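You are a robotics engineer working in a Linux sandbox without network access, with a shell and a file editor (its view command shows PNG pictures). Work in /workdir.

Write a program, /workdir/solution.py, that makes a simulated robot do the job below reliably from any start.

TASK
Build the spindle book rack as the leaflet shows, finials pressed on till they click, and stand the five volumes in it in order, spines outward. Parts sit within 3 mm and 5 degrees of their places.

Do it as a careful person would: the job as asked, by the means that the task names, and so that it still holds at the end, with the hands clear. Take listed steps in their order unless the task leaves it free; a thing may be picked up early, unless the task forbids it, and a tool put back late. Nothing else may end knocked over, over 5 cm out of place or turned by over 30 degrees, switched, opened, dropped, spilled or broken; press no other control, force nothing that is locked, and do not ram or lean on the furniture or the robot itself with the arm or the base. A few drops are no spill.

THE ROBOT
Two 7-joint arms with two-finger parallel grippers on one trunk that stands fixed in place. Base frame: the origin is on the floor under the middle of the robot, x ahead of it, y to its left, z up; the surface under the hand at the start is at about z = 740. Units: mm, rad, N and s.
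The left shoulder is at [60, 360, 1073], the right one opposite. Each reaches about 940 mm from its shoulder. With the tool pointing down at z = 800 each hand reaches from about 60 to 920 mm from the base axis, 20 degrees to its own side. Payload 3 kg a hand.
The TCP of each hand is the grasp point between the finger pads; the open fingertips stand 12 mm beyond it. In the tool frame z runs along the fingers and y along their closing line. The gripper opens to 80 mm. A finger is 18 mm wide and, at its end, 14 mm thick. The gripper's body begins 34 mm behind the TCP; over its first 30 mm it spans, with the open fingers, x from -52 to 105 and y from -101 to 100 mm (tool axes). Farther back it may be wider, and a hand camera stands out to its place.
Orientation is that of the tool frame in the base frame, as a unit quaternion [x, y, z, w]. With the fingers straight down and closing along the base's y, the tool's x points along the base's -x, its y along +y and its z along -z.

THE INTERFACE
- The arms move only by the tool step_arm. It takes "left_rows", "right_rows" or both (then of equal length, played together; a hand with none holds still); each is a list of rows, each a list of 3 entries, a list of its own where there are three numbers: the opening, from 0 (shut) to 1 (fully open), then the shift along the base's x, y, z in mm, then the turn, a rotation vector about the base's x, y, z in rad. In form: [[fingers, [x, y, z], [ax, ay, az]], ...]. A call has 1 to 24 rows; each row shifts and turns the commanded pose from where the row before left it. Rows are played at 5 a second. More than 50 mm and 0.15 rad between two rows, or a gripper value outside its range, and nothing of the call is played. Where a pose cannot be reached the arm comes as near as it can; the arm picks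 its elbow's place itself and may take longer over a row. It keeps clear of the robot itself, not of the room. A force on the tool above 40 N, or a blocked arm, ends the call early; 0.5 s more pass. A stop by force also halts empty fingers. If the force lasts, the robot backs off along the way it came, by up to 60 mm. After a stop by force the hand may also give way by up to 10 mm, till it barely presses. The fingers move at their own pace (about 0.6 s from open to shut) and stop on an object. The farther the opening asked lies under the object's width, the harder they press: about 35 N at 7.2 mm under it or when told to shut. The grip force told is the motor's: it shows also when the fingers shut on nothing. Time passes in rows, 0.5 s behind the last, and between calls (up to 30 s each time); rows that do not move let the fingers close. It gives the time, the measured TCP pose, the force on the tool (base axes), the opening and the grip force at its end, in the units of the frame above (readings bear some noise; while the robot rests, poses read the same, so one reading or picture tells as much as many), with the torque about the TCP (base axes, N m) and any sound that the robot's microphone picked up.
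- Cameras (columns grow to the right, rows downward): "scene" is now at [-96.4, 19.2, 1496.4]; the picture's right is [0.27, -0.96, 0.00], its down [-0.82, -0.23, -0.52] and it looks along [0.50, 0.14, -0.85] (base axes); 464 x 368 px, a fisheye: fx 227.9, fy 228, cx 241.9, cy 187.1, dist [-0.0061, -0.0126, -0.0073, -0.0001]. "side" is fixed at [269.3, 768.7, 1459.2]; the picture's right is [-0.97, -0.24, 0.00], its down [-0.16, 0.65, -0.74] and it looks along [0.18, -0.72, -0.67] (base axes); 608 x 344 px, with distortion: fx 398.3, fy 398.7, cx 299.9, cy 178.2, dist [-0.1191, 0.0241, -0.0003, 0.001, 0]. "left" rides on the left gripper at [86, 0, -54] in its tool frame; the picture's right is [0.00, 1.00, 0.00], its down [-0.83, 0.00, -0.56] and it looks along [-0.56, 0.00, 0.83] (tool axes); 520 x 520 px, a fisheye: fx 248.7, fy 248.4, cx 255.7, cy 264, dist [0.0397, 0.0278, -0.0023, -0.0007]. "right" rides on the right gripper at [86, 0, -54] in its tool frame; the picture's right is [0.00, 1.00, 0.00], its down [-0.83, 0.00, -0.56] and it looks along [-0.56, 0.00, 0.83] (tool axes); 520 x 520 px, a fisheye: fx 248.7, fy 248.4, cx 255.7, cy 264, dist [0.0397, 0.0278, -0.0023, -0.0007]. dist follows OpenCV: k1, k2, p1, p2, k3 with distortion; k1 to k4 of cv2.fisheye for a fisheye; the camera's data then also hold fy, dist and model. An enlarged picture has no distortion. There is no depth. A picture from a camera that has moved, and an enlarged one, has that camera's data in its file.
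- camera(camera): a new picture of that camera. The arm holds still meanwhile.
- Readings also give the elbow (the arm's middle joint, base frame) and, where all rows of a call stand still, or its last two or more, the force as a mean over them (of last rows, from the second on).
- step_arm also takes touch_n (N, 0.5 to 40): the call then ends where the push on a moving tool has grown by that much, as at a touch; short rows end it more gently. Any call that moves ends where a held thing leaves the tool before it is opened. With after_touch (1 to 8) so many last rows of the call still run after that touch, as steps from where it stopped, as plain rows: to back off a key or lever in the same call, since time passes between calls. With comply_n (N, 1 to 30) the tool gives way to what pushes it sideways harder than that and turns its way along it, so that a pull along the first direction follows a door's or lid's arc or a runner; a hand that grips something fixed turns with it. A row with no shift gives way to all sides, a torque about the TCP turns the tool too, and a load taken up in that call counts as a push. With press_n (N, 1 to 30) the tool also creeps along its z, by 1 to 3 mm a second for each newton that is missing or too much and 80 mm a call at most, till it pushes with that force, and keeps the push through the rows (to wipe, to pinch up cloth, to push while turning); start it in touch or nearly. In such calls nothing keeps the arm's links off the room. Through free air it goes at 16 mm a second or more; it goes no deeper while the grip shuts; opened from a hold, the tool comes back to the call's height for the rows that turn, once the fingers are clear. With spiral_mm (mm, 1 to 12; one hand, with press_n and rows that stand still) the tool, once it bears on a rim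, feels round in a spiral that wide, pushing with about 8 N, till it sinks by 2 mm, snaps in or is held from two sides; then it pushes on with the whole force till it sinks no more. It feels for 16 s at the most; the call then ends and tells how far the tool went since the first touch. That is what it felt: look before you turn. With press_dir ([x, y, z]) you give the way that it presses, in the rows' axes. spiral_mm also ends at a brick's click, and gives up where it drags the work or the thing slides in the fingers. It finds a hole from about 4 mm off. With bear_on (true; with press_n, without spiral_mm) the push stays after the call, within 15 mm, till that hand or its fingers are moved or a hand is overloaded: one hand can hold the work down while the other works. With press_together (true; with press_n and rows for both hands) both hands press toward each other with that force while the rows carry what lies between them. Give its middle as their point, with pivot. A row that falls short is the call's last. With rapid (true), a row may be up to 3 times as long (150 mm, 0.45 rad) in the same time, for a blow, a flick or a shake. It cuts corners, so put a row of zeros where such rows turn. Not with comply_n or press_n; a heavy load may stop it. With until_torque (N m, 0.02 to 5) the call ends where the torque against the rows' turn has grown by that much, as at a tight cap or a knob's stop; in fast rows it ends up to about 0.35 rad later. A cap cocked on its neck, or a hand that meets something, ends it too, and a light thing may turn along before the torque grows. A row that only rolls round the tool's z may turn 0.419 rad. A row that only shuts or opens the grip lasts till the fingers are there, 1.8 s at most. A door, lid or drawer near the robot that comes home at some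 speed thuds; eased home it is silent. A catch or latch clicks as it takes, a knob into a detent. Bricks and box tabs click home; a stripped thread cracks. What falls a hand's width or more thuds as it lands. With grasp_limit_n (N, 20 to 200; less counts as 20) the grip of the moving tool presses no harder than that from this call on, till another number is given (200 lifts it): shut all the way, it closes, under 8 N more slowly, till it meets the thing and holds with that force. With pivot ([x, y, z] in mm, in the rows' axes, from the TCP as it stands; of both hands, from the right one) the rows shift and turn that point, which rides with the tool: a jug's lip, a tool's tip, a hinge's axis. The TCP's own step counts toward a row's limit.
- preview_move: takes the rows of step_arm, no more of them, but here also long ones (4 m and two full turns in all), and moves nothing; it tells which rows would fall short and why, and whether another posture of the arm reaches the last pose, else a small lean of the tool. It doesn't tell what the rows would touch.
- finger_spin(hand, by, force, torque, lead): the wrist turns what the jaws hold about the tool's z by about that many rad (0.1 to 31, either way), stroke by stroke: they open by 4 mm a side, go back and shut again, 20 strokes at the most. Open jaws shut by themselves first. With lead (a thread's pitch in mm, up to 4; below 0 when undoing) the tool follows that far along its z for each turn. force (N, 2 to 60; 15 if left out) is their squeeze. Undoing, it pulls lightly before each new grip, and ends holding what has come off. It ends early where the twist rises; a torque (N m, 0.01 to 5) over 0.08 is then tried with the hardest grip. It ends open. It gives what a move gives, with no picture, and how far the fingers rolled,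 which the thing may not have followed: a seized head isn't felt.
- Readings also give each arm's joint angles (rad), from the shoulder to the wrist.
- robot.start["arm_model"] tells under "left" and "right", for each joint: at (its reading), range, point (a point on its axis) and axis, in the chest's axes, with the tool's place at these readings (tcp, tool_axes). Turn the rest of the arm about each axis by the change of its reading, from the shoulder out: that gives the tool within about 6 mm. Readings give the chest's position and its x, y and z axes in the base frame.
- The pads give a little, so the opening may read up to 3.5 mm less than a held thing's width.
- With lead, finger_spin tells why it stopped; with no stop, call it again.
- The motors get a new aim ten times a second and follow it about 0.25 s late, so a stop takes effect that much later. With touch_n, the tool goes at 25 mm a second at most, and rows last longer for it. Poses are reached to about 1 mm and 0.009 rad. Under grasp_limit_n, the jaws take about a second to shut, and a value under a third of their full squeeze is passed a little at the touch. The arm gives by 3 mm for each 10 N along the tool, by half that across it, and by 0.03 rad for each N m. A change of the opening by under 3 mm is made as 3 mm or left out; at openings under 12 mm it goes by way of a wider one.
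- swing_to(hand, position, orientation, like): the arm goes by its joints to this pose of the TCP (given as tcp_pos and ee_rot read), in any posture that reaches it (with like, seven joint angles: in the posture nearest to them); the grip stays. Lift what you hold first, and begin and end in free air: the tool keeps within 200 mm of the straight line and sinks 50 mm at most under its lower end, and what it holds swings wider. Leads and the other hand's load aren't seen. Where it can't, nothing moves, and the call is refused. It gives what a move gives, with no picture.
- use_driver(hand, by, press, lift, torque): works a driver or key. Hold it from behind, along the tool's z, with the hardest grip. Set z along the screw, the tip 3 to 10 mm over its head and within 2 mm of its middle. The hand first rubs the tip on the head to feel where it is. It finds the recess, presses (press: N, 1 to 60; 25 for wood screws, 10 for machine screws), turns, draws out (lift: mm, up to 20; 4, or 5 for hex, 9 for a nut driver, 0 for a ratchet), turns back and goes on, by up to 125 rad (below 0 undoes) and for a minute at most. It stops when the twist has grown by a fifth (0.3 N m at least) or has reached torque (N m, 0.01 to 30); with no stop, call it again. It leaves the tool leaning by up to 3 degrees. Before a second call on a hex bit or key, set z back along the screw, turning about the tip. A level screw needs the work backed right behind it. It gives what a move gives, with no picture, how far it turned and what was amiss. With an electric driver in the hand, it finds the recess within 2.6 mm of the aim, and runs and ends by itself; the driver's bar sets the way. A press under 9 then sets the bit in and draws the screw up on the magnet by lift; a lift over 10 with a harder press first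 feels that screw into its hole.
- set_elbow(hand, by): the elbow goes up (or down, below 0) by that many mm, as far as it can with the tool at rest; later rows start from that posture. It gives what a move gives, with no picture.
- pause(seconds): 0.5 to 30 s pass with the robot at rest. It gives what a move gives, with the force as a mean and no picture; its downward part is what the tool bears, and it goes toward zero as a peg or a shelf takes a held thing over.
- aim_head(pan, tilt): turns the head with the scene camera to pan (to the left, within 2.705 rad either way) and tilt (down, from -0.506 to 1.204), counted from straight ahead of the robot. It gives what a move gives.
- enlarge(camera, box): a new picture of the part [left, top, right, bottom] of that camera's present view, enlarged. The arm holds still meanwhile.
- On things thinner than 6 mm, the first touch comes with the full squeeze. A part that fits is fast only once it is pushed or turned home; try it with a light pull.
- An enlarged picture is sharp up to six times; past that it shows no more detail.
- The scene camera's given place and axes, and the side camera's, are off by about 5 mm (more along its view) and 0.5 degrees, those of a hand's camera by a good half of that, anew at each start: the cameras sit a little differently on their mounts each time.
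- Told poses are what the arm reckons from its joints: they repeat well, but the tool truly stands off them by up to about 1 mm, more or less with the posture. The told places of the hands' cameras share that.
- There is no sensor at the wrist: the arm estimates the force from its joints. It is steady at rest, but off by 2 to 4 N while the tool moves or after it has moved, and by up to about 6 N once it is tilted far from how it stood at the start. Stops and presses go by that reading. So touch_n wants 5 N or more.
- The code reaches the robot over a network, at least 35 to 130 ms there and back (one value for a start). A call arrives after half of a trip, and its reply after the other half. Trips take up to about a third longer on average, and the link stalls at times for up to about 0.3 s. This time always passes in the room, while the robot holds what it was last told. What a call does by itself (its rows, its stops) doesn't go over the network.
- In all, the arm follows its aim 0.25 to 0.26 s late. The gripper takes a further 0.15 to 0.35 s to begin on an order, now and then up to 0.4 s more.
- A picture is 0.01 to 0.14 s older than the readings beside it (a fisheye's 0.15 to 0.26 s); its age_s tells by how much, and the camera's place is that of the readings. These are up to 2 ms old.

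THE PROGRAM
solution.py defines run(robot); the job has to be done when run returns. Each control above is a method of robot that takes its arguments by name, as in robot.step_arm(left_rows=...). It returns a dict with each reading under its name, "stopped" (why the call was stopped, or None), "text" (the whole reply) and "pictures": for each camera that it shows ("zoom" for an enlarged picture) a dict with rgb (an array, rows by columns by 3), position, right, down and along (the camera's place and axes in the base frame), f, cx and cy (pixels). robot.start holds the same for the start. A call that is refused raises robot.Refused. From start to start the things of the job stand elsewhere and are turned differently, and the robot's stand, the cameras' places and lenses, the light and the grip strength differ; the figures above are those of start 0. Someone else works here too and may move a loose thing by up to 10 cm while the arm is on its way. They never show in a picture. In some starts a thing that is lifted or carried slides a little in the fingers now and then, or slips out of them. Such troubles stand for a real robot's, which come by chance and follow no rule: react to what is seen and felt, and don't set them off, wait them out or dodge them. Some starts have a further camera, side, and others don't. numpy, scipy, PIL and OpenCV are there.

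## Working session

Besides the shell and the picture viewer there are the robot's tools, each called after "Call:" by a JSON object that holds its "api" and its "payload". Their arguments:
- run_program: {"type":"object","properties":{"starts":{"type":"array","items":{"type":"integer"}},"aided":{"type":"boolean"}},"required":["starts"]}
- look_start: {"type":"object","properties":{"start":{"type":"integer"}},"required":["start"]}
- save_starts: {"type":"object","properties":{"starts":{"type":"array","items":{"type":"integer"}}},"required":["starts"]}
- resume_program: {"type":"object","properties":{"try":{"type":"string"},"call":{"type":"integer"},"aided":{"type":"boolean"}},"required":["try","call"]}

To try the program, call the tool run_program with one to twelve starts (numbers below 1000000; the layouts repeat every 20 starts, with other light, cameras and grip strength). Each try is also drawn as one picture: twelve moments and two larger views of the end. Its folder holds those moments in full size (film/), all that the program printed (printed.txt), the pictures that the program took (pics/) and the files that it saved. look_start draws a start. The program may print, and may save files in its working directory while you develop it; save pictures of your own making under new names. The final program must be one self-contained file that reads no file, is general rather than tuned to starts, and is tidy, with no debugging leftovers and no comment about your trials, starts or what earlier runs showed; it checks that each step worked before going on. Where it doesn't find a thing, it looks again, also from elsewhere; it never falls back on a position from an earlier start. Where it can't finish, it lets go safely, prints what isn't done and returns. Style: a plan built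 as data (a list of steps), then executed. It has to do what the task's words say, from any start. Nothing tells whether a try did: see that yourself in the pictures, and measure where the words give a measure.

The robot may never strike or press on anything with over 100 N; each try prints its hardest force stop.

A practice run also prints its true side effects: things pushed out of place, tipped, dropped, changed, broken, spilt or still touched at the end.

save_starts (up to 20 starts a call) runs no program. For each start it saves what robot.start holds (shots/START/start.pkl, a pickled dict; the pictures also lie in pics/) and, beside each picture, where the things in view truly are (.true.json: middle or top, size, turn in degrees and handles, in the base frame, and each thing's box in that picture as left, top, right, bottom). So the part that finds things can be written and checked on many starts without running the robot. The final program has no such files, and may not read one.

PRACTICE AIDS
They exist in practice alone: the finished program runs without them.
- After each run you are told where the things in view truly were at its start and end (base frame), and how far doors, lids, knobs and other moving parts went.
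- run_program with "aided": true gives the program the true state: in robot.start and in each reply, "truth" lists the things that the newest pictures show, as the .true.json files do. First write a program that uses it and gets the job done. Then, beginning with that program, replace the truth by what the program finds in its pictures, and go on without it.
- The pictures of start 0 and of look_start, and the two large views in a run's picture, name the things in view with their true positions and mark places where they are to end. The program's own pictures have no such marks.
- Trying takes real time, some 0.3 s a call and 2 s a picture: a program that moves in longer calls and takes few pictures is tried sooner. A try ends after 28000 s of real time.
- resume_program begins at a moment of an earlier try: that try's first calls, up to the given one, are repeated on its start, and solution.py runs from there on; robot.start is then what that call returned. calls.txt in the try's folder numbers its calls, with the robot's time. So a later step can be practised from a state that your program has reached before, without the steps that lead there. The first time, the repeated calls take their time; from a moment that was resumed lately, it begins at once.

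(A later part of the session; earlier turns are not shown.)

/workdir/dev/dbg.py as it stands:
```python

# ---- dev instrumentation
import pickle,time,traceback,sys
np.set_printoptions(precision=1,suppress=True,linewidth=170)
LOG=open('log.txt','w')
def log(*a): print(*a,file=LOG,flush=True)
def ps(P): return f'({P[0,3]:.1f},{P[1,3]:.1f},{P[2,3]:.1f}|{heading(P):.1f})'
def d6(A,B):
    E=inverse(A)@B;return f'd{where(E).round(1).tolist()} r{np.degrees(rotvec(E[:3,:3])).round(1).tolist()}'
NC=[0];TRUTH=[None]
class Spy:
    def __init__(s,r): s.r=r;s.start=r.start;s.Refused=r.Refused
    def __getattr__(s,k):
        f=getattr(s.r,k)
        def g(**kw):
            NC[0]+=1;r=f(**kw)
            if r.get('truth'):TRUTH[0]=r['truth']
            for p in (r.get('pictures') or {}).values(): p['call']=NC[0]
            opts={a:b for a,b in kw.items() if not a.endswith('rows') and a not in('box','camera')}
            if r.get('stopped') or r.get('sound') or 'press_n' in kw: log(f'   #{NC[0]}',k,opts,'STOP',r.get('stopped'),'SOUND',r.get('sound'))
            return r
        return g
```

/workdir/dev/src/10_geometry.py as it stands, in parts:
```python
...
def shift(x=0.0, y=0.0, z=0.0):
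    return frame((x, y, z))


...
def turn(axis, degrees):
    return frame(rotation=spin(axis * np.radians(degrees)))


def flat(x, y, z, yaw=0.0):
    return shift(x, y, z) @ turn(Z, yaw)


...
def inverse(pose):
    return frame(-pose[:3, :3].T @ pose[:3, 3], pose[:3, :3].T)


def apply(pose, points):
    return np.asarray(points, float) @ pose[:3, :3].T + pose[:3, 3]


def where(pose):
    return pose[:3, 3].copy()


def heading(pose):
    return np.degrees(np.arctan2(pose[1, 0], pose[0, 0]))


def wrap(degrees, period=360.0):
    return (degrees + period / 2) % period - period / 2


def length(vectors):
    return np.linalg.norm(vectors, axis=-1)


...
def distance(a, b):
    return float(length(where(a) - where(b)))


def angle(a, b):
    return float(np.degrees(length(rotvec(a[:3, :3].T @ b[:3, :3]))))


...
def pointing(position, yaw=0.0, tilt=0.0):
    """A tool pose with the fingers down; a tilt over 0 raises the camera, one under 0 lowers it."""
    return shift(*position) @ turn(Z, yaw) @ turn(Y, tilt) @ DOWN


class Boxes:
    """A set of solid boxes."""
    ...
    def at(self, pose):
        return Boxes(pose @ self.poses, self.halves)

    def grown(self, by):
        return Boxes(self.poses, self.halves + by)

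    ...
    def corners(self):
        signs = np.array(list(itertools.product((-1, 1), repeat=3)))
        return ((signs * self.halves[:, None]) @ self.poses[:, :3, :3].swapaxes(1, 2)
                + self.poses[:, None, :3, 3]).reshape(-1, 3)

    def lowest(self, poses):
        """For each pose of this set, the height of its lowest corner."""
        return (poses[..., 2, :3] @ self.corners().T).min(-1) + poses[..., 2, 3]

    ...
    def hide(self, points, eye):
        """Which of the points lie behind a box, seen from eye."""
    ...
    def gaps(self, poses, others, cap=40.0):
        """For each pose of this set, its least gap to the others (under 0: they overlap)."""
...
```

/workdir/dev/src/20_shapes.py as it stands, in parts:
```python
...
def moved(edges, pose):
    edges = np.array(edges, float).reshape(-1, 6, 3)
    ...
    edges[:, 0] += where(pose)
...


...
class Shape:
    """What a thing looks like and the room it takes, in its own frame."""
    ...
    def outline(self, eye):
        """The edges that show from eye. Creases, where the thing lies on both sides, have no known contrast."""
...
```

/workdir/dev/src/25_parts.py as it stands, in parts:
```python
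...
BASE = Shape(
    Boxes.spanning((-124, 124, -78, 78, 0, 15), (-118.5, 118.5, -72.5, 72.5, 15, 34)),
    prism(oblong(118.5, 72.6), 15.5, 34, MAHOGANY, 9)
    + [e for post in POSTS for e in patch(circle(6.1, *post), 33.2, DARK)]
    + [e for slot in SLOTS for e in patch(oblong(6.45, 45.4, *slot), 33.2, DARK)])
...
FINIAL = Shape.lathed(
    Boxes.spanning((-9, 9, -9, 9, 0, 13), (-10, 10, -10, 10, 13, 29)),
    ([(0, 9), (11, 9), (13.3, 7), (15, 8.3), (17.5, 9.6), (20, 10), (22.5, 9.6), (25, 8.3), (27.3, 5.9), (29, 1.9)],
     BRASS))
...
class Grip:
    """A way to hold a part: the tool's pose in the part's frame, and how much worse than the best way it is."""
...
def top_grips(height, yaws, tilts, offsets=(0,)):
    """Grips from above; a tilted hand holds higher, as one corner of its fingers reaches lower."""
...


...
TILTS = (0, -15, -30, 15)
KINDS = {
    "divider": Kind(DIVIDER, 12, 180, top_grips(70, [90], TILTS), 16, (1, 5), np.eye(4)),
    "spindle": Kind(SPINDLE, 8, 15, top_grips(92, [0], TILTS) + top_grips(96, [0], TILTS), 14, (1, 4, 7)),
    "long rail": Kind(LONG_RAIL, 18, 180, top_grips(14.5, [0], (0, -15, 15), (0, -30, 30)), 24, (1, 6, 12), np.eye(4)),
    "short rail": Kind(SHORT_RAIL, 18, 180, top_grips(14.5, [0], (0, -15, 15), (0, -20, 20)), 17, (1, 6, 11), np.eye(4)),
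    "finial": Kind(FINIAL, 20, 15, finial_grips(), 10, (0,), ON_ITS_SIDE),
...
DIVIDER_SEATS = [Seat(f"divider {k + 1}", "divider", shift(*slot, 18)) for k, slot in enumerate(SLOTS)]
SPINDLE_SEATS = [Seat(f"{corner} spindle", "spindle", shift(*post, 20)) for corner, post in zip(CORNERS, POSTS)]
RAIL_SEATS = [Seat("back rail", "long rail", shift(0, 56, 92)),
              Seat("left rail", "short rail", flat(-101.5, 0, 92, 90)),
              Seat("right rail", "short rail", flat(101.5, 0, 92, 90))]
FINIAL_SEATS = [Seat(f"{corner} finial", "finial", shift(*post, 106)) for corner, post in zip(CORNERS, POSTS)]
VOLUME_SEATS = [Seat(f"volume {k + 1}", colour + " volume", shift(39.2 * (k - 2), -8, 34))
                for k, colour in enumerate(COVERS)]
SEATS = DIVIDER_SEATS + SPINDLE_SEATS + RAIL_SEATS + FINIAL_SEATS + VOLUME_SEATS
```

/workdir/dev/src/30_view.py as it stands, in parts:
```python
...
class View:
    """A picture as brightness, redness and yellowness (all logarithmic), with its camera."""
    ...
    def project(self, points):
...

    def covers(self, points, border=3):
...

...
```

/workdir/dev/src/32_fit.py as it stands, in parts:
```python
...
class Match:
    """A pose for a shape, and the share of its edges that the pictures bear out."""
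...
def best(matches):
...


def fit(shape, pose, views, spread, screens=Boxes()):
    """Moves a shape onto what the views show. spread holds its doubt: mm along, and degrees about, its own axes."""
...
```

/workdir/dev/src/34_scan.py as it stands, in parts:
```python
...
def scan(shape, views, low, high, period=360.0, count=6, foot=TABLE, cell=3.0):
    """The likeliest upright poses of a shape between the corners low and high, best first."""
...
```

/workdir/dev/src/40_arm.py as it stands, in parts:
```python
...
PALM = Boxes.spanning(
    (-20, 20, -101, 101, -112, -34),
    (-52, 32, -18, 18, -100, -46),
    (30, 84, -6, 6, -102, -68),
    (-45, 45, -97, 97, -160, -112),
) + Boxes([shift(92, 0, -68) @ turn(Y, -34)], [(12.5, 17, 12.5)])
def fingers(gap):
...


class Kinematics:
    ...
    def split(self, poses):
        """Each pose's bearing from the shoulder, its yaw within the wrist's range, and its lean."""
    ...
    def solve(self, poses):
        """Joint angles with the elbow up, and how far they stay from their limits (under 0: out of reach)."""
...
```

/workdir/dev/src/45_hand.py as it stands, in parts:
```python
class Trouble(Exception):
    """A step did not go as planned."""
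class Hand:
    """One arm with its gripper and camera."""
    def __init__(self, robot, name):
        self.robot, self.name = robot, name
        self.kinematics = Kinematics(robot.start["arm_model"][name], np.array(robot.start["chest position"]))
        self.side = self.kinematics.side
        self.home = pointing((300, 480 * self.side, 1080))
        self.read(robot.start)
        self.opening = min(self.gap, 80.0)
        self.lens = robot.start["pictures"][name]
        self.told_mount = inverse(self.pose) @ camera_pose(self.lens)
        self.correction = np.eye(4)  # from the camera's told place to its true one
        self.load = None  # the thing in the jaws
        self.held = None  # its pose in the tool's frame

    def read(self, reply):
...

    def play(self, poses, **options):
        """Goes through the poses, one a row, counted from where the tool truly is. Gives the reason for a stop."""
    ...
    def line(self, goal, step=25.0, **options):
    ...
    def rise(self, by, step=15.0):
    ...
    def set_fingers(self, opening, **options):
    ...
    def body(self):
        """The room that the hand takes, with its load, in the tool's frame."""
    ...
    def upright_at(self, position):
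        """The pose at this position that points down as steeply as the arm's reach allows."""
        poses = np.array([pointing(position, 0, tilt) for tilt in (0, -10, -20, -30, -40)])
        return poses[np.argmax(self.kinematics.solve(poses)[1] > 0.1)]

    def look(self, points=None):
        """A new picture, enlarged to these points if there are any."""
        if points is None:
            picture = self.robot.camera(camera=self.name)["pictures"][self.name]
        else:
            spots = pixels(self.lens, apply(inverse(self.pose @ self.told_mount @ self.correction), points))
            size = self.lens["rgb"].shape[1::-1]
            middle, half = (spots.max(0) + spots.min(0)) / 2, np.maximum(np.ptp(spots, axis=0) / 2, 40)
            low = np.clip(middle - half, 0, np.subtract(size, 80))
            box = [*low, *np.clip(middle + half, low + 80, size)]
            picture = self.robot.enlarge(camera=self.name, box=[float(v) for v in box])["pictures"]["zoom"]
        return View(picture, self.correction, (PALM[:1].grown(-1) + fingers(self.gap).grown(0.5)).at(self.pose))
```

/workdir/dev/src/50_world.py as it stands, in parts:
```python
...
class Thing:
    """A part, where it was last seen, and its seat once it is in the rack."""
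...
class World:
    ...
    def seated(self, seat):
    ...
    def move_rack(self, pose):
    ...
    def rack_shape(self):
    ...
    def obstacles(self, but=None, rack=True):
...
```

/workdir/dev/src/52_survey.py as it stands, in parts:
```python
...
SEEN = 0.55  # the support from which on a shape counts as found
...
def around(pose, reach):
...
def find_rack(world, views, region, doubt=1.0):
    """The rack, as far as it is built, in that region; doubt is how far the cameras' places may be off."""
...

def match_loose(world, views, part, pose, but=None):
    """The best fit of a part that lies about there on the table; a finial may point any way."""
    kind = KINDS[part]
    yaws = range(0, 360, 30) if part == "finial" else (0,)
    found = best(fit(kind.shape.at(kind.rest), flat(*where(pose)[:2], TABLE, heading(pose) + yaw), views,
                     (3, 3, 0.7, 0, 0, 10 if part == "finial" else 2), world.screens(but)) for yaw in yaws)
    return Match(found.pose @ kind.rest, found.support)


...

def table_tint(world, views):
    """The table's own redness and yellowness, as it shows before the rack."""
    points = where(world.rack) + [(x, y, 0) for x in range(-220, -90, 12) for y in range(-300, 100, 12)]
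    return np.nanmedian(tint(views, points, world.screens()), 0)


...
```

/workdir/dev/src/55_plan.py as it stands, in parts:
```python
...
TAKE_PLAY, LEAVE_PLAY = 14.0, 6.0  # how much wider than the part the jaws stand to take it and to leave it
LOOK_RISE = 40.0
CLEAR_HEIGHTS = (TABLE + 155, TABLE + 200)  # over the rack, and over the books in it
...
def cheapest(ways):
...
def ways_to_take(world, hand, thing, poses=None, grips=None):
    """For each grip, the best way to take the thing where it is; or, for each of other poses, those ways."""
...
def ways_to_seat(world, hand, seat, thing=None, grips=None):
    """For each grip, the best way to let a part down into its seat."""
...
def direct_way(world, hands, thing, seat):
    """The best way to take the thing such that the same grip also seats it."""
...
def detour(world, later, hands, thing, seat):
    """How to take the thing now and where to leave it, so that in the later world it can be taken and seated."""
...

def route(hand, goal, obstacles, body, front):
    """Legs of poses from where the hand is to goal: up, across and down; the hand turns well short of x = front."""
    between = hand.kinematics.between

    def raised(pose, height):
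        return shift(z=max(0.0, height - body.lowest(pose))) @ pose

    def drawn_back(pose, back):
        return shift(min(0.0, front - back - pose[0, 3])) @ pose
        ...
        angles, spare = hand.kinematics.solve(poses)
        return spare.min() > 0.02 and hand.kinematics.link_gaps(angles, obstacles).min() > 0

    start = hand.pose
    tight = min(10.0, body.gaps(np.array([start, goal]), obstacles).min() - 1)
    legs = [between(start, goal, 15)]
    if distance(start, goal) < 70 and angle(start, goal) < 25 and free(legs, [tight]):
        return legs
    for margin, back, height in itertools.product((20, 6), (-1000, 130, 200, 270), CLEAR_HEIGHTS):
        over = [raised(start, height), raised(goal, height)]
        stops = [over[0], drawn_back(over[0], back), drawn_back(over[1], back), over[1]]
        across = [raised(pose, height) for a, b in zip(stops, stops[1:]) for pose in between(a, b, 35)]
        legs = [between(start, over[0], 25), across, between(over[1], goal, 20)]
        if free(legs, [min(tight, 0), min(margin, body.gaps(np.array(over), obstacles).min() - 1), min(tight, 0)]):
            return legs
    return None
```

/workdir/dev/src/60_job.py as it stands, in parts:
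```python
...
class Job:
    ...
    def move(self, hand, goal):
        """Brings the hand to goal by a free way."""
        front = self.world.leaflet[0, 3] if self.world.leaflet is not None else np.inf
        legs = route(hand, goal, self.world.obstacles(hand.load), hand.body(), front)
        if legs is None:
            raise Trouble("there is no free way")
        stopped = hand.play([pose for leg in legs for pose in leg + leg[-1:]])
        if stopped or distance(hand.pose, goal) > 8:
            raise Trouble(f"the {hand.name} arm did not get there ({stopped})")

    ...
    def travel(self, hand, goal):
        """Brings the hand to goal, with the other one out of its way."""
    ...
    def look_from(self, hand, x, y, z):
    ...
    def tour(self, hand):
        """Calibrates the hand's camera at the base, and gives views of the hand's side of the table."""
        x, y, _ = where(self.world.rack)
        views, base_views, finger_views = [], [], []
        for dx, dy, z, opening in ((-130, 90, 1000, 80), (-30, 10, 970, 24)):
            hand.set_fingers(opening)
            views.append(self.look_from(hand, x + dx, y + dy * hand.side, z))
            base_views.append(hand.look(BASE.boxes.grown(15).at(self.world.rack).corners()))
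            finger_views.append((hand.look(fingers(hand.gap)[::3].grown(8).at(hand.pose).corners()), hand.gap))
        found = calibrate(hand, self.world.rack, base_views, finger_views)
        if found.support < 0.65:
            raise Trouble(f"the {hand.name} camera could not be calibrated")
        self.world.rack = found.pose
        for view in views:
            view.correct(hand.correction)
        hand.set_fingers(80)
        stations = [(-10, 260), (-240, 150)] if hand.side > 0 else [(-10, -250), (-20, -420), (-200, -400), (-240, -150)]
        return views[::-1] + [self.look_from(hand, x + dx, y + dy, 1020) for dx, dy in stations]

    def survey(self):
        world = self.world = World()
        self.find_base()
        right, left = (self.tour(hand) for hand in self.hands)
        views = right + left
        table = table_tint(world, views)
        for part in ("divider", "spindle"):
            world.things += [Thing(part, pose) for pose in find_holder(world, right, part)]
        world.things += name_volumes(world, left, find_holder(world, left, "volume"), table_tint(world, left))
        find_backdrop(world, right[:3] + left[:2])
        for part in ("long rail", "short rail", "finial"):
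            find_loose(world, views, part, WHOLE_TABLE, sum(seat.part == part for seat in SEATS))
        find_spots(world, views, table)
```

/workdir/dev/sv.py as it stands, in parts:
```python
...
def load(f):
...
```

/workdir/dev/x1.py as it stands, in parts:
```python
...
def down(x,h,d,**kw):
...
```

View /workdir/tmp/o.png

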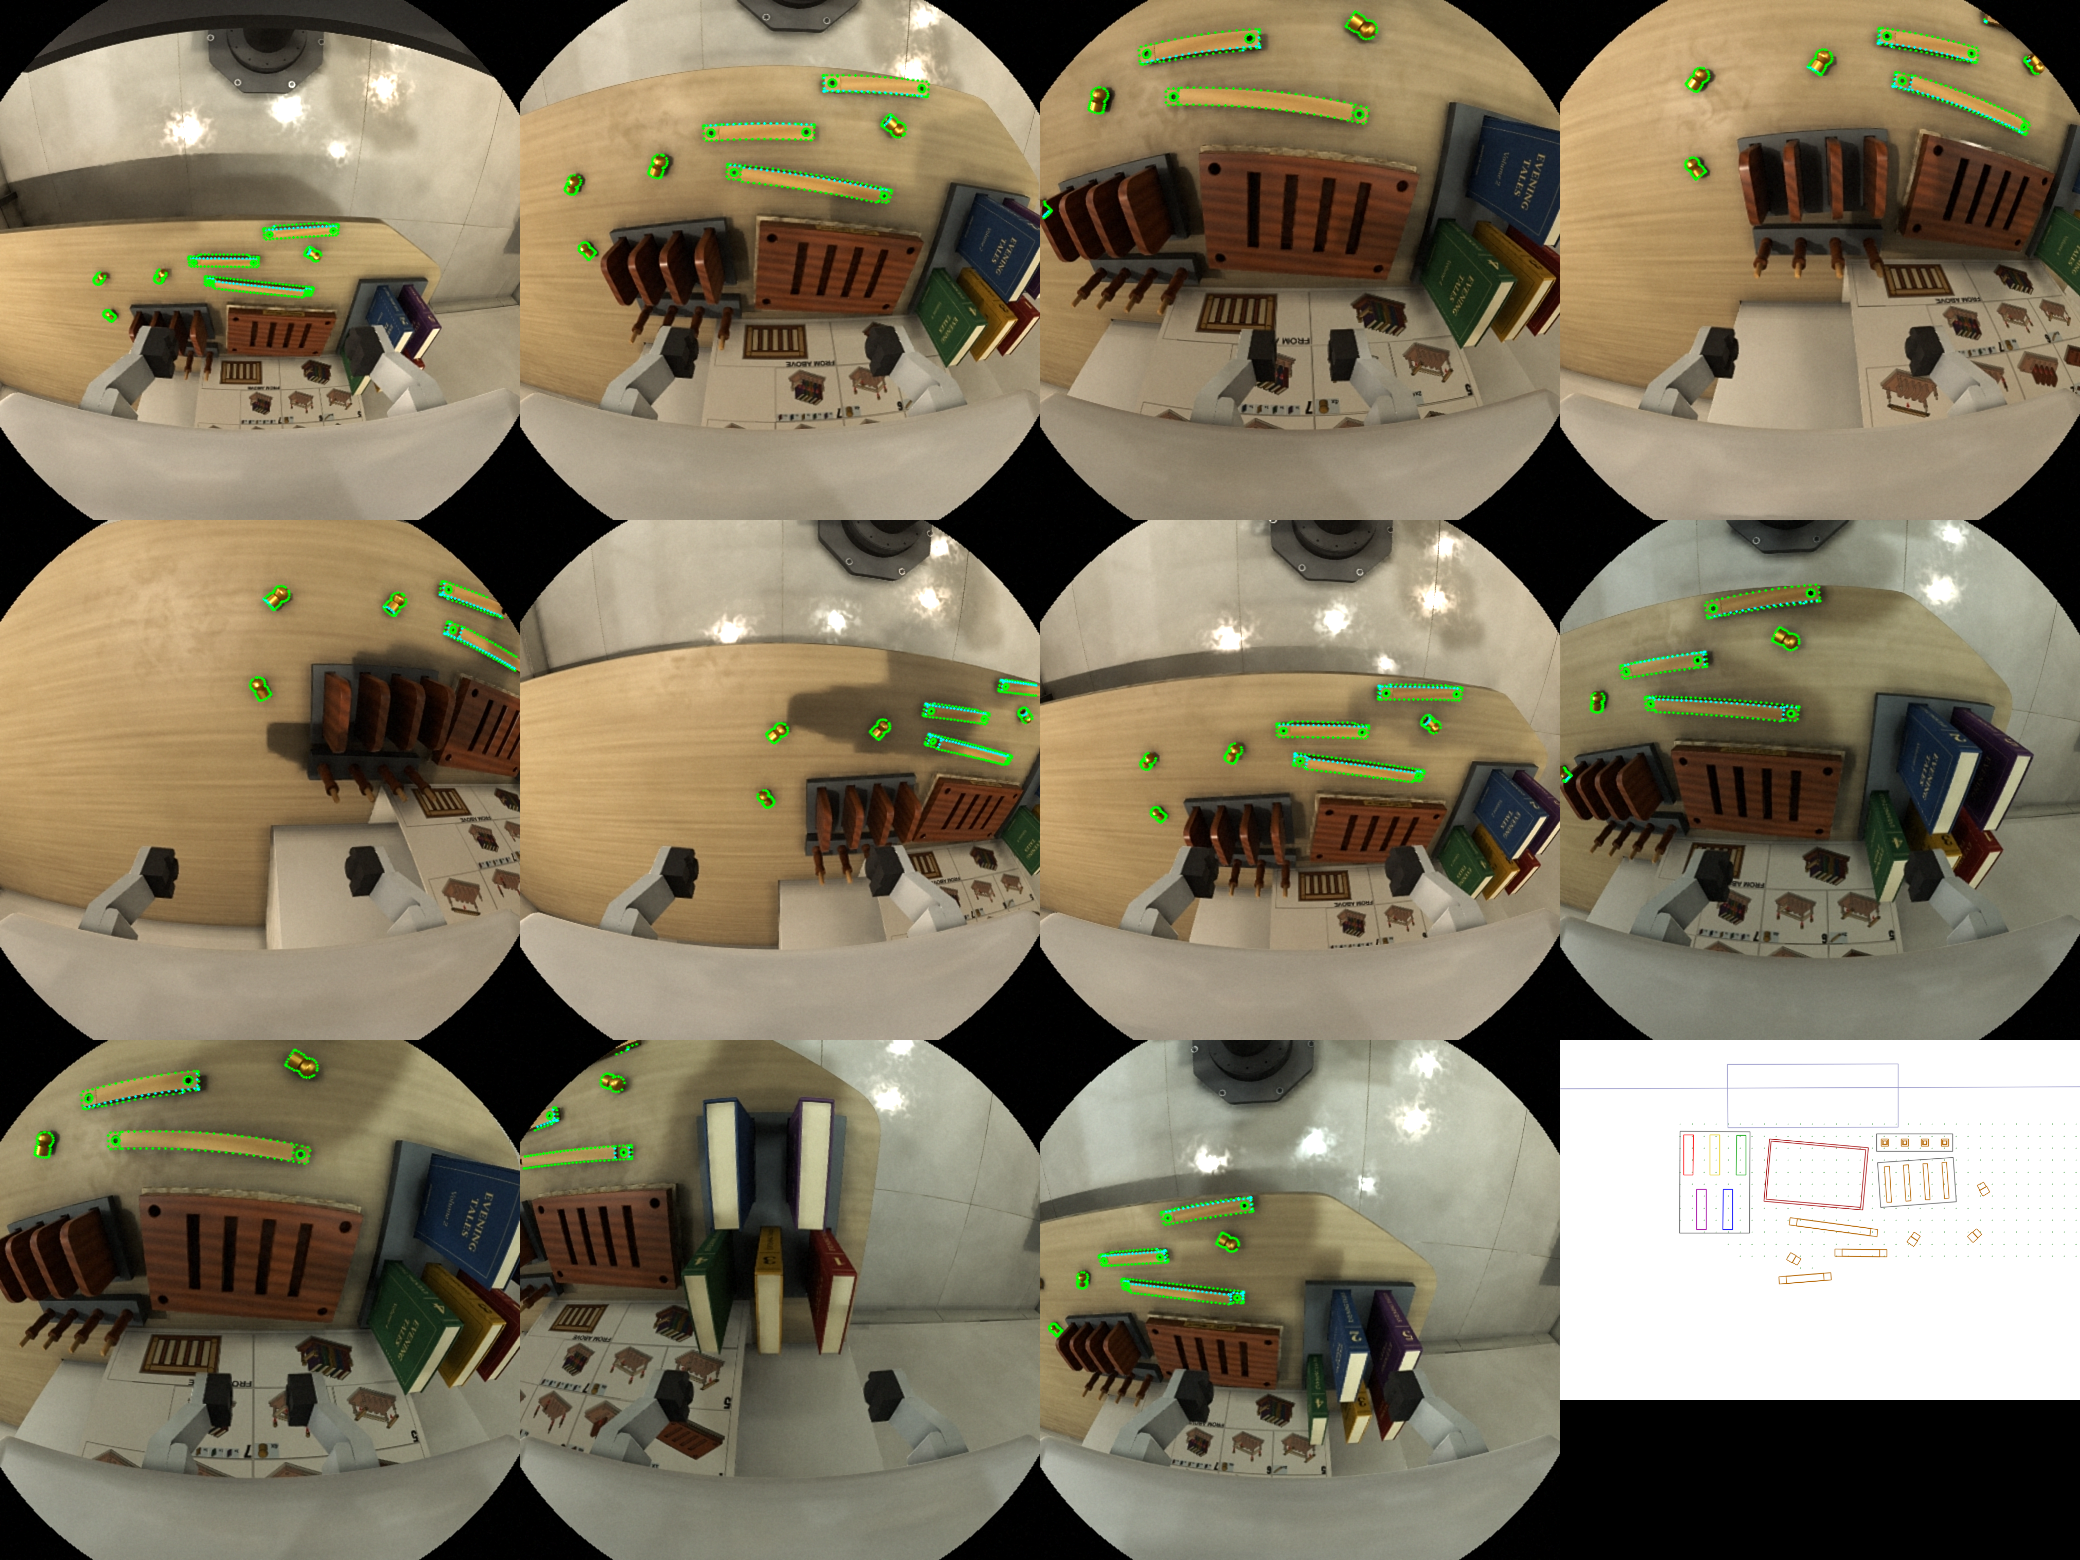

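```bash
cd /workdir; python3 - <<'E'
p='dev/src/52_survey.py';s=open(p).read()
a=s.index('def match_loose');b=s.index('def table_tint')
s=s[:a]+'''def match_resting(shape, pose, views, screens):
    """The best fit of a shape that rests about there; a lying finial may point any way."""
    middle = shift(*shape.boxes.at(pose).corners().mean(0))
    rest = inverse(middle) @ pose
    yaws, doubt = (range(0, 360, 30), 10) if shape is FINIAL else ((0,), 2)
    found = best(fit(shape.at(rest), middle @ turn(Z, yaw), views, (3, 3, 0.5, 0, 0, doubt), screens) for yaw in yaws)
    return Match(found.pose @ rest, found.support)


def find_loose(world, views, part, region, count):
    """Adds up to count more parts of this kind, lying free in the region, to the world."""
    kind = KINDS[part]
    found = []
    for match in scan(kind.shape.at(kind.rest), views, *region, 180 if kind.period == 180 else 360, count + 5):
        if match.support > 0.25 and kind.shape.boxes.gaps(match.pose @ kind.rest, world.obstacles())[0] > -6:
            close = match_resting(kind.shape, match.pose @ kind.rest, views, world.screens())
            found.append(Match(close.pose, (2 * close.support + match.support) / 3))
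    added = []
    for match in sorted(found, key=lambda match: -match.support):
        if match.support > SEEN and len(added) < count and kind.shape.boxes.gaps(match.pose, world.obstacles())[0] > -4:
            added.append(Thing(part, match.pose))
            world.things.append(added[-1])
    return added


'''+s[b:]
open(p,'w').write(s)

p='dev/src/45_hand.py';s=open(p).read()
s=s.replace('''        """The pose at this position that points down as steeply as the arm's reach allows."""
        poses = np.array([pointing(position, 0, tilt) for tilt in (0, -10, -20, -30, -40)])
''','''        """A pose at or near this position that points down as steeply as the arm's reach allows."""
        poses = np.array([pointing(position + ahead * X, 0, tilt)
                          for ahead in (0, 40, -40, 80, -80, 160, -160) for tilt in (0, -10, -20, -30)])
''')
s=s.replace("solve(poses)[1] > 0.1)]","solve(poses)[1] > 0.15)]")
s=s.replace('''        return View(picture, self.correction, (PALM[:1].grown(-1) + fingers(self.gap).grown(0.5)).at(self.pose))
''','''        return View(picture, self.correction, (PALM[:1].grown(-1) + fingers(self.gap).grown(0.5)).at(self.pose))

    def load_pose(self):
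        return self.pose @ self.held

    def grips(self, width):
        return -3.5 < self.gap - width < 2

    def measure_load(self, view):
        """Finds how the load sits in the jaws: it may have slid along them and turned about their closing line."""
        shape = self.load.kind.shape
        loose = 2.5 if shape is FINIAL else 0.3
        found = fit(shape.at(self.held), self.pose, [view], (1.5, 0.3, 1.5, loose, 2.5, loose))
        if found.support > SEEN:
            self.held = inverse(self.pose) @ found.pose @ self.held
        return found.support > SEEN
''')
s=s.replace("self.home = pointing((300, 480 * self.side, 1080))","self.home = pointing((310, 480 * self.side, 1080))")
open(p,'w').write(s)

p='dev/src/55_plan.py';s=open(p).read()
a=s.index('def route(')
s=s[:a]+'''def rack_path(start, goal):
    """Poses of the rack as it slides from start to goal."""
    count = int(distance(start, goal) / 5 + angle(start, goal)) + 1
    return np.array([flat(*(where(start) + share * (where(goal) - where(start))),
                          heading(start) + share * wrap(heading(goal) - heading(start)))
                     for share in np.arange(1, count + 1) / count])


def roomy_pose(world, hands):
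    """A pose of the rack, near the present one, at which the hands have room at every empty seat."""
    fixed = world.holders.boxes + world.backdrop
    tight = min(5.0, BASE.boxes.gaps(world.rack, fixed)[0] - 1)
    empty = sorted((seat for seat in SEATS if not world.seated(seat)), key=lambda seat: seat.part != "long rail")
    squared = -wrap(heading(world.rack), 90)
    steps = sorted(itertools.product(range(-160, 31, 10), range(-60, 61, 10), (0, squared)),
                   key=lambda step: np.hypot(step[0], 2 * step[1]) + 2 * abs(step[2]))
    for limit in (6.0, np.inf):
        for dx, dy, yaw in steps:
            pose = shift(dx, dy) @ world.rack @ turn(Z, yaw)
            if BASE.boxes.gaps(rack_path(world.rack, pose), fixed).min() >= tight and all(
                    any(cheapest(ways_to_seat(world.before(seat, pose), hand, seat)).cost < limit + 4 * (seat.part != "long rail")
                        for hand in hands) for seat in empty):
                return pose
    raise Trouble("there is no room for the hands at the rack")


'''+s[a:]
a=s.index("    for margin, back, height in itertools.product")
open(p,'w').write(s)

p='dev/src/60_job.py';s=open(p).read()
s=s.replace('''        stopped = hand.play([pose for leg in legs for pose in leg + leg[-1:]])
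''','''        stopped = (hand.play([pose for leg in legs[:-1] for pose in leg + leg[-1:]])
                   or distance(hand.pose, goal) + angle(hand.pose, goal) > 3 and hand.play(legs[-1], touch_n=12))
''')
s+='''
    # ------------------------------------------------------------ taking and leaving

    def sight(self, hand, thing):
        """Measures a thing from close by, and gives whether it is there."""
        shape = thing.kind.shape
        view = hand.look(shape.boxes.grown(12).at(thing.pose).corners())
        found = match_resting(shape, thing.pose, [view], self.world.screens(thing))
        if found.support > SEEN:
            thing.pose = found.pose
        return found.support > SEEN

    def grasp(self, thing, way):
        """Shuts the jaws on a thing where it stands."""
        hand, kind, planned = way.hand, thing.kind, thing.pose
        hand.set_fingers(kind.width + TAKE_PLAY)
        self.travel(hand, shift(z=LOOK_RISE) @ way.tool)
        if not self.sight(hand, thing):
            raise Trouble(f"the {thing.part} is not where it was")
        tool = thing.pose @ inverse(planned) @ way.tool
        if distance(tool, way.tool) > 5 or angle(tool, way.tool) > 12:
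            raise Trouble(f"the {thing.part} lies otherwise than it did")
        hand.line(shift(z=25) @ tool)
        if hand.line(tool, 8, touch_n=8):
            raise Trouble(f"the fingers met something on their way to the {thing.part}")
        hand.set_fingers(0)
        if not hand.grips(kind.width):
            raise Trouble(f"the jaws missed the {thing.part}")

    def take(self, thing, way):
        hand = way.hand
        self.grasp(thing, way)
        held = inverse(hand.pose) @ thing.pose
        centre = (inverse(hand.pose) @ thing.pose @ way.grip.pose)[1, 3]
        hand.load, hand.held = thing, shift(y=-centre) @ held
        if hand.rise(25, 8) or not hand.grips(thing.kind.width):
            raise Trouble(f"the {thing.part} did not come along")

    def let_go(self, hand):
        thing = hand.load
        thing.pose, hand.load = hand.load_pose(), None
        hand.set_fingers(thing.kind.width + LEAVE_PLAY)
        hand.rise(LOOK_RISE)
        return thing

    def relocate(self, thing, later, seat):
        """Lays a thing where, in the later world, it can be taken for its seat."""
        take, leave = detour(self.world, later, self.hands, thing, seat)
        if take.cost == np.inf:
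            raise Trouble(f"the {thing.part} cannot be got at")
        hand = take.hand
        self.take(thing, take)
        self.travel(hand, shift(z=15) @ leave.tool)
        hand.line(shift(z=-1) @ leave.tool, 4, touch_n=6)
        self.let_go(hand)
        thing.pose = leave.target
        if not self.sight(hand, thing):
            raise Trouble(f"the {thing.part} did not stay where it was laid")

    # ------------------------------------------------------------ the rack

    def measure_rack(self, views, about=np.eye(4), load=None):
        """Fits the rack to the views, most closely at the pose about in its own frame; gives whether it is there."""
        world = self.world
        screens = world.screens(load, rack=False)
        found = fit(world.rack_shape().at(inverse(about)), world.rack @ about, views, (2, 2, 0.6, 0, 0, 0.8), screens)
        if found.support > SEEN:
            world.move_rack(found.pose @ inverse(about))
        return found.support > SEEN

    def watch_rack(self, hand):
        """Looks whether the rack stands where it stood, and else for where it has gone."""
        world, before = self.world, self.world.rack
        views = [hand.look()]
        if not self.measure_rack(views, load=hand.load):
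            for dx, dy in ((-130, 0), (-40, 100), (-40, -100)):
                views.append(self.look_from(hand, *where(before)[:2] + (dx, dy), 1080))
                found = find_rack(world, views, around(before, 150))
                if found.support > SEEN:
                    world.move_rack(found.pose)
                    break
            else:
                raise Trouble("the rack is not to be seen")
        return distance(before, world.rack) < 5 and angle(before, world.rack) < 2

    def make_room(self):
        """Draws the rack, by one of its dividers, to where the hands have room at every seat."""
        world = self.world
        goal = roomy_pose(world, self.hands)
        if distance(goal, world.rack) + angle(goal, world.rack) < 1:
            return
        path = rack_path(world.rack, goal)
        grips = top_grips(68, [90], TILTS)
        ways = [(way, thing) for thing in map(world.seated, DIVIDER_SEATS[1:3]) for hand in self.hands
                for way in ways_to_take(world, hand, thing, grips=grips)]
        way, thing = min(ways, key=lambda pair: pair[0].cost)
        if way.cost == np.inf:
            raise Trouble("the rack cannot be taken hold of")
        hand = way.hand
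        self.grasp(thing, way)
        hand.play(list(path @ inverse(world.rack) @ hand.pose), touch_n=30)
        hand.set_fingers(thing.kind.width + TAKE_PLAY)
        hand.rise(100)
        world.move_rack(goal)
        self.watch_rack(hand)

    def clear(self):
        """Moves the loose parts that the rack will hide or run into."""
        world = self.world
        goal = roomy_pose(world, self.hands)
        for seat in RAIL_SEATS[:2] + FINIAL_SEATS[:1]:
            for thing in world.loose(seat.part):
                later = world.before(seat, goal, thing)
                if (BASE.boxes.gaps(rack_path(world.rack, goal), thing.kind.shape.boxes.at(thing.pose)).min() < 10
                        or direct_way(later, self.hands, thing, seat).cost == np.inf):
                    self.relocate(thing, later, seat)

    # ------------------------------------------------------------ fitting the parts

    def fetch(self, seat):
        """Takes a part for this seat, and gives the hand that holds it."""
        world = self.world
        ways = [(direct_way(world, self.hands, thing, seat), thing) for thing in world.loose(seat.part)]
        if not ways:
            raise Trouble(f"no {seat.part} is to be seen")
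        way, thing = min(ways, key=lambda pair: pair[0].cost)
        if way.cost == np.inf:
            self.relocate(thing, world, seat)
            way = direct_way(world, self.hands, thing, seat)
        self.take(thing, way)
        return way.hand

    def bring(self, hand, seat):
        """Carries the load to above its seat, and gives the way to let it down."""
        world, thing = self.world, hand.load
        for _ in range(3):
            way = cheapest(ways_to_seat(world, hand, seat, thing, [Grip(inverse(hand.held))]))
            if way.cost == np.inf:
                raise Trouble(f"there is no room for the hand at the {seat.name}")
            way.target = inverse(world.rack) @ way.target
            height = max(CLEAR_HEIGHTS[seat in VOLUME_SEATS] - hand.body().lowest(way.tool), thing.kind.mouth + 25)
            self.travel(hand, shift(z=height) @ way.tool)
            thing.pose = hand.load_pose()
            if self.watch_rack(hand):
                return way
        raise Trouble("the rack does not stay in its place")

    def aim(self, hand, seat, way):
        """Brings the load squarely over the mouth of its seat."""
        world, thing = self.world, hand.load
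        kind = thing.kind

        def over(height):
            return shift(z=kind.mouth + height) @ world.rack @ way.target @ inverse(hand.held)

        self.move(hand, over(16))
        for height in (8, 5, 5):
            points = kind.shape.boxes.grown(14).at(world.rack @ way.target @ shift(z=kind.mouth)).corners()
            view = hand.look(points)
            if not hand.measure_load(view):
                raise Trouble(f"the {thing.part} is not to be seen in the jaws")
            view.blinds += kind.shape.cores.grown(2.5).at(hand.load_pose())
            if not self.measure_rack([view], seat.pose, thing):
                raise Trouble("the rack is not where it was")
            error = inverse(world.rack @ way.target) @ hand.load_pose()
            if height == 5 and length(error[:2, 3]) < 0.8 and angle(error, np.eye(4)) < 1.2:
                break
            hand.line(over(height))

    def insert(self, hand, seat, way):
        """Lets the load down into its seat, and gives how far it stays over it."""
        kind = hand.load.kind
        target = self.world.rack @ way.target @ inverse(hand.held)
        hand.line(shift(z=kind.mouth + 2) @ target)
        hand.line(shift(z=way.release) @ target, 4, touch_n=14)
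        return hand.pose[2, 3] - target[2, 3]

    def inspect(self, hand, seat):
        """How the part in this seat is off its place, or None if it is not seen there."""
        world, thing = self.world, self.world.seated(seat)
        view = hand.look(thing.kind.shape.boxes.grown(25).at(thing.pose).corners())
        self.measure_rack([view], seat.pose)
        found = fit(thing.kind.shape, thing.pose, [view], (1, 1, 3, 1, 1, 1), world.screens(thing))
        return inverse(thing.pose) @ found.pose if found.support > SEEN else None

    def install(self, seat):
        hand = self.fetch(seat)
        kind = hand.load.kind
        for _ in range(3):
            way = self.bring(hand, seat)
            self.aim(hand, seat, way)
            if self.insert(hand, seat, way) < max(kind.mouth - 4, way.release + 2):
                break
            hand.rise(20)
        else:
            raise Trouble(f"the {seat.name} does not go in")
        thing = self.let_go(hand)
        thing.seat, thing.pose = seat, self.world.rack @ seat.pose
        self.inspect(hand, seat)
'''
open(p,'w').write(s)
E
cat > dev/t_main.py <<'E'

# ---- dev main
import base64,zlib
def dump_state(job):
    W=job.world
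    return dict(call=NC[0],rack=W.rack,leaflet=W.leaflet,things=[(t.part,t.pose,SEATS.index(t.seat) if t.seat else None) for t in W.things],spots=W.spots,
      holders=[(b.poses,b.halves) for b in (W.holders.boxes,W.holders.cores)],hedges=W.holders.edges,backdrop=(W.backdrop.poses,W.backdrop.halves),
      hands=[dict(correction=h.correction,opening=h.opening,held=h.held,load=W.things.index(h.load) if h.load else None) for h in job.hands],
      extra={k:v for k,v in W.__dict__.items() if k not in('rack','leaflet','things','spots','holders','backdrop')})
def slim(st):
    st={k:v for k,v in st.items() if k not in('text','truth')};st['pictures']={k:{**p,'rgb':np.zeros_like(p['rgb'])} for k,p in st['pictures'].items()};return st
def restore(job,s):
    W=job.world;W.rack=s['rack'];W.leaflet=s['leaflet'];W.spots=s['spots'];W.backdrop=Boxes(*s['backdrop']);W.__dict__.update(s['extra'])
    W.holders=Shape(Boxes(*s['holders'][0]),s['hedges'],cores=Boxes(*s['holders'][1]))
    W.things=[Thing(p,P,None if k is None else SEATS[k]) for p,P,k in s['things']]
    for h,d in zip(job.hands,s['hands']):
        h.correction,h.opening,h.held=d['correction'],d['opening'],d['held'];h.load=None if d['load'] is None else W.things[d['load']]
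    NC[0]=s['call']
def short(a):
    if isinstance(a,(Hand,Seat)):return a.name
    if isinstance(a,Thing):return a.part+ps(a.pose)
    if isinstance(a,Way):
        if a.hand is None:return 'NOWAY'
        _,yaw,lean=a.hand.kinematics.split(a.tool);return f'Way[{a.hand.name} c{a.cost:.1f} {where(a.tool).round().tolist()} yaw{yaw:.0f} lean{np.degrees(lean).round().tolist()[:2]} rel{a.release}]'
    if isinstance(a,np.ndarray) and a.shape==(4,4):return ps(a)
    if isinstance(a,Match):return f'M{ps(a.pose)} s{a.support:.2f}'
    if isinstance(a,(float,np.floating)):return f'{a:.2f}'
    if isinstance(a,(int,str,bool,np.bool_)) or a is None:return str(a)
    if isinstance(a,tuple):return '('+','.join(map(short,a))+')'
    return '.'
DEPTH=[0];VS=[];FITS=[];STATES=[]
def trace(owner,name,after=None):
    f=getattr(owner,name) if owner else globals()[name]
    def g(*a,**k):
        log(' '*DEPTH[0]+f'#{NC[0]} {name}',*[short(x) for x in a if short(x)!='.']);DEPTH[0]+=1;t=time.process_time()
        try: r=f(*a,**k)
        except Trouble as e: log(' '*DEPTH[0]+f'!! {e}');raise
        finally: DEPTH[0]-=1
        t=time.process_time()-t
        if r is not None or after: log(' '*DEPTH[0]+f' ->',short(r),after(r,*a) if after else '',f'({t:.0f}s)' if t>3 and not owner else '')
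        return r
    setattr(owner,name,g) if owner else globals().__setitem__(name,g)
def instrument():
    _look=Hand.look
    def look(self,points=None):
        v=_look(self,points);v.call=NC[0];v.tool=self.pose;v.gap=self.gap;v.hand=self.name;VS.append(v);return v
    Hand.look=look
    _fit=fit;_best=best
    def fit2(shape,pose,views,spread,screens=Boxes()):
        m=_fit(shape,pose,views,spread,screens);m.rec=(shape,pose,views,screens)
        if sys._getframe(1).f_code.co_name not in('<genexpr>','<listcomp>'): note(m,sys._getframe(1).f_code.co_name)
        return m
    def best2(ms):
        m=_best(ms)
        if hasattr(m,'rec'):note(m,sys._getframe(1).f_code.co_name)
        return m
    def note(m,who):
        shape,pose,views,screens=m.rec
        log(' '*DEPTH[0]+f'fit {who} @{views[-1].call} s{m.support:.2f}',d6(pose,m.pose))
        v=views[-1];e=moved(shape.outline(apply(inverse(m.pose),v.eye)),m.pose);e=e[v.covers(e[:,0])&~(v.blinds+screens).hide(e[:,0],v.eye)]
        FITS.append((v.call,who,m.support,v.project(e[:,0]).astype(np.float32),e[:,5].any(1)))
    globals()['fit']=fit2;globals()['best']=best2
    for n in TRACED:
        if hasattr(Job,n):trace(Job,n,(lambda r,job,hand,*a:f'F{hand.force.round(1).tolist()} gap{hand.gap}') if n in('insert',) else (lambda r,job,th,way,*a:f'gap{way.hand.gap}') if n=='grasp' else None)
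        elif n in globals():trace(None,n)
TRACED='survey clear make_room install relocate grasp bring aim insert inspect watch_rack roomy_pose detour press_home recover look_round check slide push tamp'.split()
def begin(robot):
    instrument();spy=Spy(robot);R=globals().get('RESUME')
    if R:
        R=pickle.loads(zlib.decompress(base64.b64decode(R)));now=spy.start;spy.start=R['start']
    job=Job(spy)
    if R:
        restore(job,R['state'])
        for h in job.hands:h.read(now)
    return job
def mark(job,name):
    if job.world.rack is not None: STATES.append((name,dump_state(job)))
def finish(job):
    mark(job,'end')
    vs=[dict(pic={**v.lens,'rgb':None},pose=v.pose,bp=v.blinds.poses,bh=v.blinds.halves,call=v.call,tool=v.tool,gap=v.gap,hand=v.hand,png=cv2.imencode('.jpg',v.lens['rgb'],[1,97])[1].tobytes()) for v in VS]
    pickle.dump(dict(views=vs,fits=FITS,states=STATES,start=slim(job.robot.start)),open('rec.pkl','wb'))
E
cat > dev/t_go.py <<'E'
def run(robot):
    job=begin(robot);t=time.time()
    steps=[('survey',job.survey),('clear',job.clear)]+[(s.name,lambda s=s:job.install(s)) for s in DIVIDER_SEATS]+[('room',job.make_room)]+[(s.name,lambda s=s:job.install(s)) for s in SPINDLE_SEATS+RAIL_SEATS]
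    try:
        for name,f in steps:
            mark(job,name);f()
    except Exception: print(traceback.format_exc()[-600:])
    print(round(time.time()-t),'s');finish(job)
E
dev/build.sh dev/dbg.py dev/t_main.py dev/t_go.py
cat > tmp/t3.py <<'E'
import sys,time;sys.path.insert(0,'/workdir/dev')
from w import *
for n in range(20):
    W,hands=world(n);t=time.time()
    try: P=roomy_pose(W,hands);r=(where(P)-where(W.rack)).round()[:2].tolist(),round(wrap(heading(P)-heading(W.rack)))
    except Trouble as e: print(n,e);continue
    out=[];t1=time.time()-t
    for seat in RAIL_SEATS[:2]+FINIAL_SEATS[:1]:
        for th in W.loose(seat.part):
            later=W.before(seat,P,th)
            if BASE.boxes.gaps(rack_path(W.rack,P),th.kind.shape.boxes.at(th.pose)).min()<10 or direct_way(later,hands,th,seat).cost==np.inf:
                a,b=detour(W,later,hands,th,seat);out.append((th.part,where(th.pose)[:2].round().tolist(),round(a.cost,1),b.target is not None and where(b.target)[:2].round().tolist()))
    print(n,r,round(t1),round(time.time()-t),out,flush=True)
E
timeout 550 python3 tmp/t3.py
```

```text
1609 solution.py
0 ([-20.0, 0.0], 0) 2 5 [('long rail', [361.0, 132.0], np.float64(1.6), [510.0, -410.0]), ('finial', [653.0, -206.0], np.float64(10.0), [313.0, 77.0])]
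1 ([0.0, 0.0], 0) 2 3 []
2 ([-30.0, 0.0], 0) 3 4 [('finial', [599.0, 78.0], np.float64(6.7), [573.0, -177.0])]
3 ([-20.0, 0.0], 0) 2 4 [('finial', [420.0, -119.0], np.float64(5.6), [337.0, -373.0]), ('finial', [648.0, -321.0], np.float64(5.2), [530.0, -336.0])]
4 ([-30.0, 0.0], 0) 2 4 [('long rail', [408.0, 46.0], np.float64(4.7), [450.0, -590.0])]
5 ([-20.0, 0.0], 0) 2 5 [('long rail', [591.0, 9.0], np.float64(2.0), [590.0, -440.0]), ('finial', [523.0, -367.0], np.float64(7.5), [487.0, -403.0])]
6 ([-40.0, 0.0], 0) 2 6 [('long rail', [454.0, 96.0], np.float64(1.6), [500.0, -470.0]), ('short rail', [383.0, 153.0], np.float64(1.6), [380.0, 130.0])]
7 ([-20.0, 0.0], 0) 2 4 [('long rail', [376.0, 34.0], np.float64(1.4), [540.0, -440.0]), ('finial', [286.0, 194.0], np.float64(5.9), [300.0, -4.0])]
8 ([-20.0, 0.0], 0) 2 4 [('long rail', [590.0, 50.0], np.float64(2.0), [590.0, -530.0])]
9 ([0.0, 0.0], 0) 2 4 [('short rail', [409.0, 182.0], np.float64(1.8), [530.0, -380.0])]
10 ([0.0, 0.0], 0) 2 4 [('short rail', [546.0, 137.0], np.float64(2.5), [590.0, -350.0]), ('short rail', [554.0, -26.0], inf, False)]
11 ([-20.0, -10.0], 0) 2 4 [('long rail', [634.0, -32.0], np.float64(1.9), [640.0, -470.0])]
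12 ([-10.0, 0.0], 0) 2 4 [('long rail', [535.0, 70.0], np.float64(7.1), [540.0, -470.0])]
13 ([-30.0, 0.0], 0) 2 6 [('short rail', [435.0, 163.0], np.float64(1.7), [530.0, -440.0]), ('short rail', [414.0, 28.0], np.float64(1.6), [530.0, -440.0]), ('finial', [581.0, -328.0], np.float64(3.6), [493.0, -307.0])]
14 ([-30.0, 0.0], 0) 2 5 [('short rail', [401.0, 148.0], np.float64(1.6), [500.0, -470.0]), ('finial', [414.0, 44.0], np.float64(3.6), [337.0, -103.0]), ('finial', [371.0, -40.0], np.float64(4.0), [336.0, -140.0])]
15 ([-20.0, 0.0], 0) 2 4 [('long rail', [811.0, 188.0], inf, False), ('short rail', [640.0, -266.0], np.float64(1.8), [530.0, -170.0])]
16 ([-20.0, 0.0], 0) 2 4 [('long rail', [586.0, -26.0], np.float64(1.7), [530.0, -530.0]), ('short rail', [531.0, 197.0], inf, False), ('finial', [563.0, -305.0], np.float64(7.9), [493.0, -277.0])]
17 ([-90.0, 0.0], 0) 4 7 [('long rail', [539.0, 77.0], np.float64(1.8), [520.0, -350.0]), ('short rail', [433.0, 140.0], np.float64(1.7), [520.0, -350.0]), ('finial', [438.0, 13.0], np.float64(3.4), [387.0, -327.0]), ('finial', [781.0, -252.0], inf, False)]
18 ([-10.0, 0.0], 0) 2 4 [('long rail', [531.0, -61.0], np.float64(3.2), [540.0, -470.0]), ('finial', [606.0, -416.0], np.float64(6.8), [480.0, -336.0])]
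19 ([-10.0, 0.0], 0) 2 3 [('long rail', [391.0, 30.0], inf, False), ('finial', [321.0, -74.0], np.float64(3.5), [300.0, -124.0])]
```

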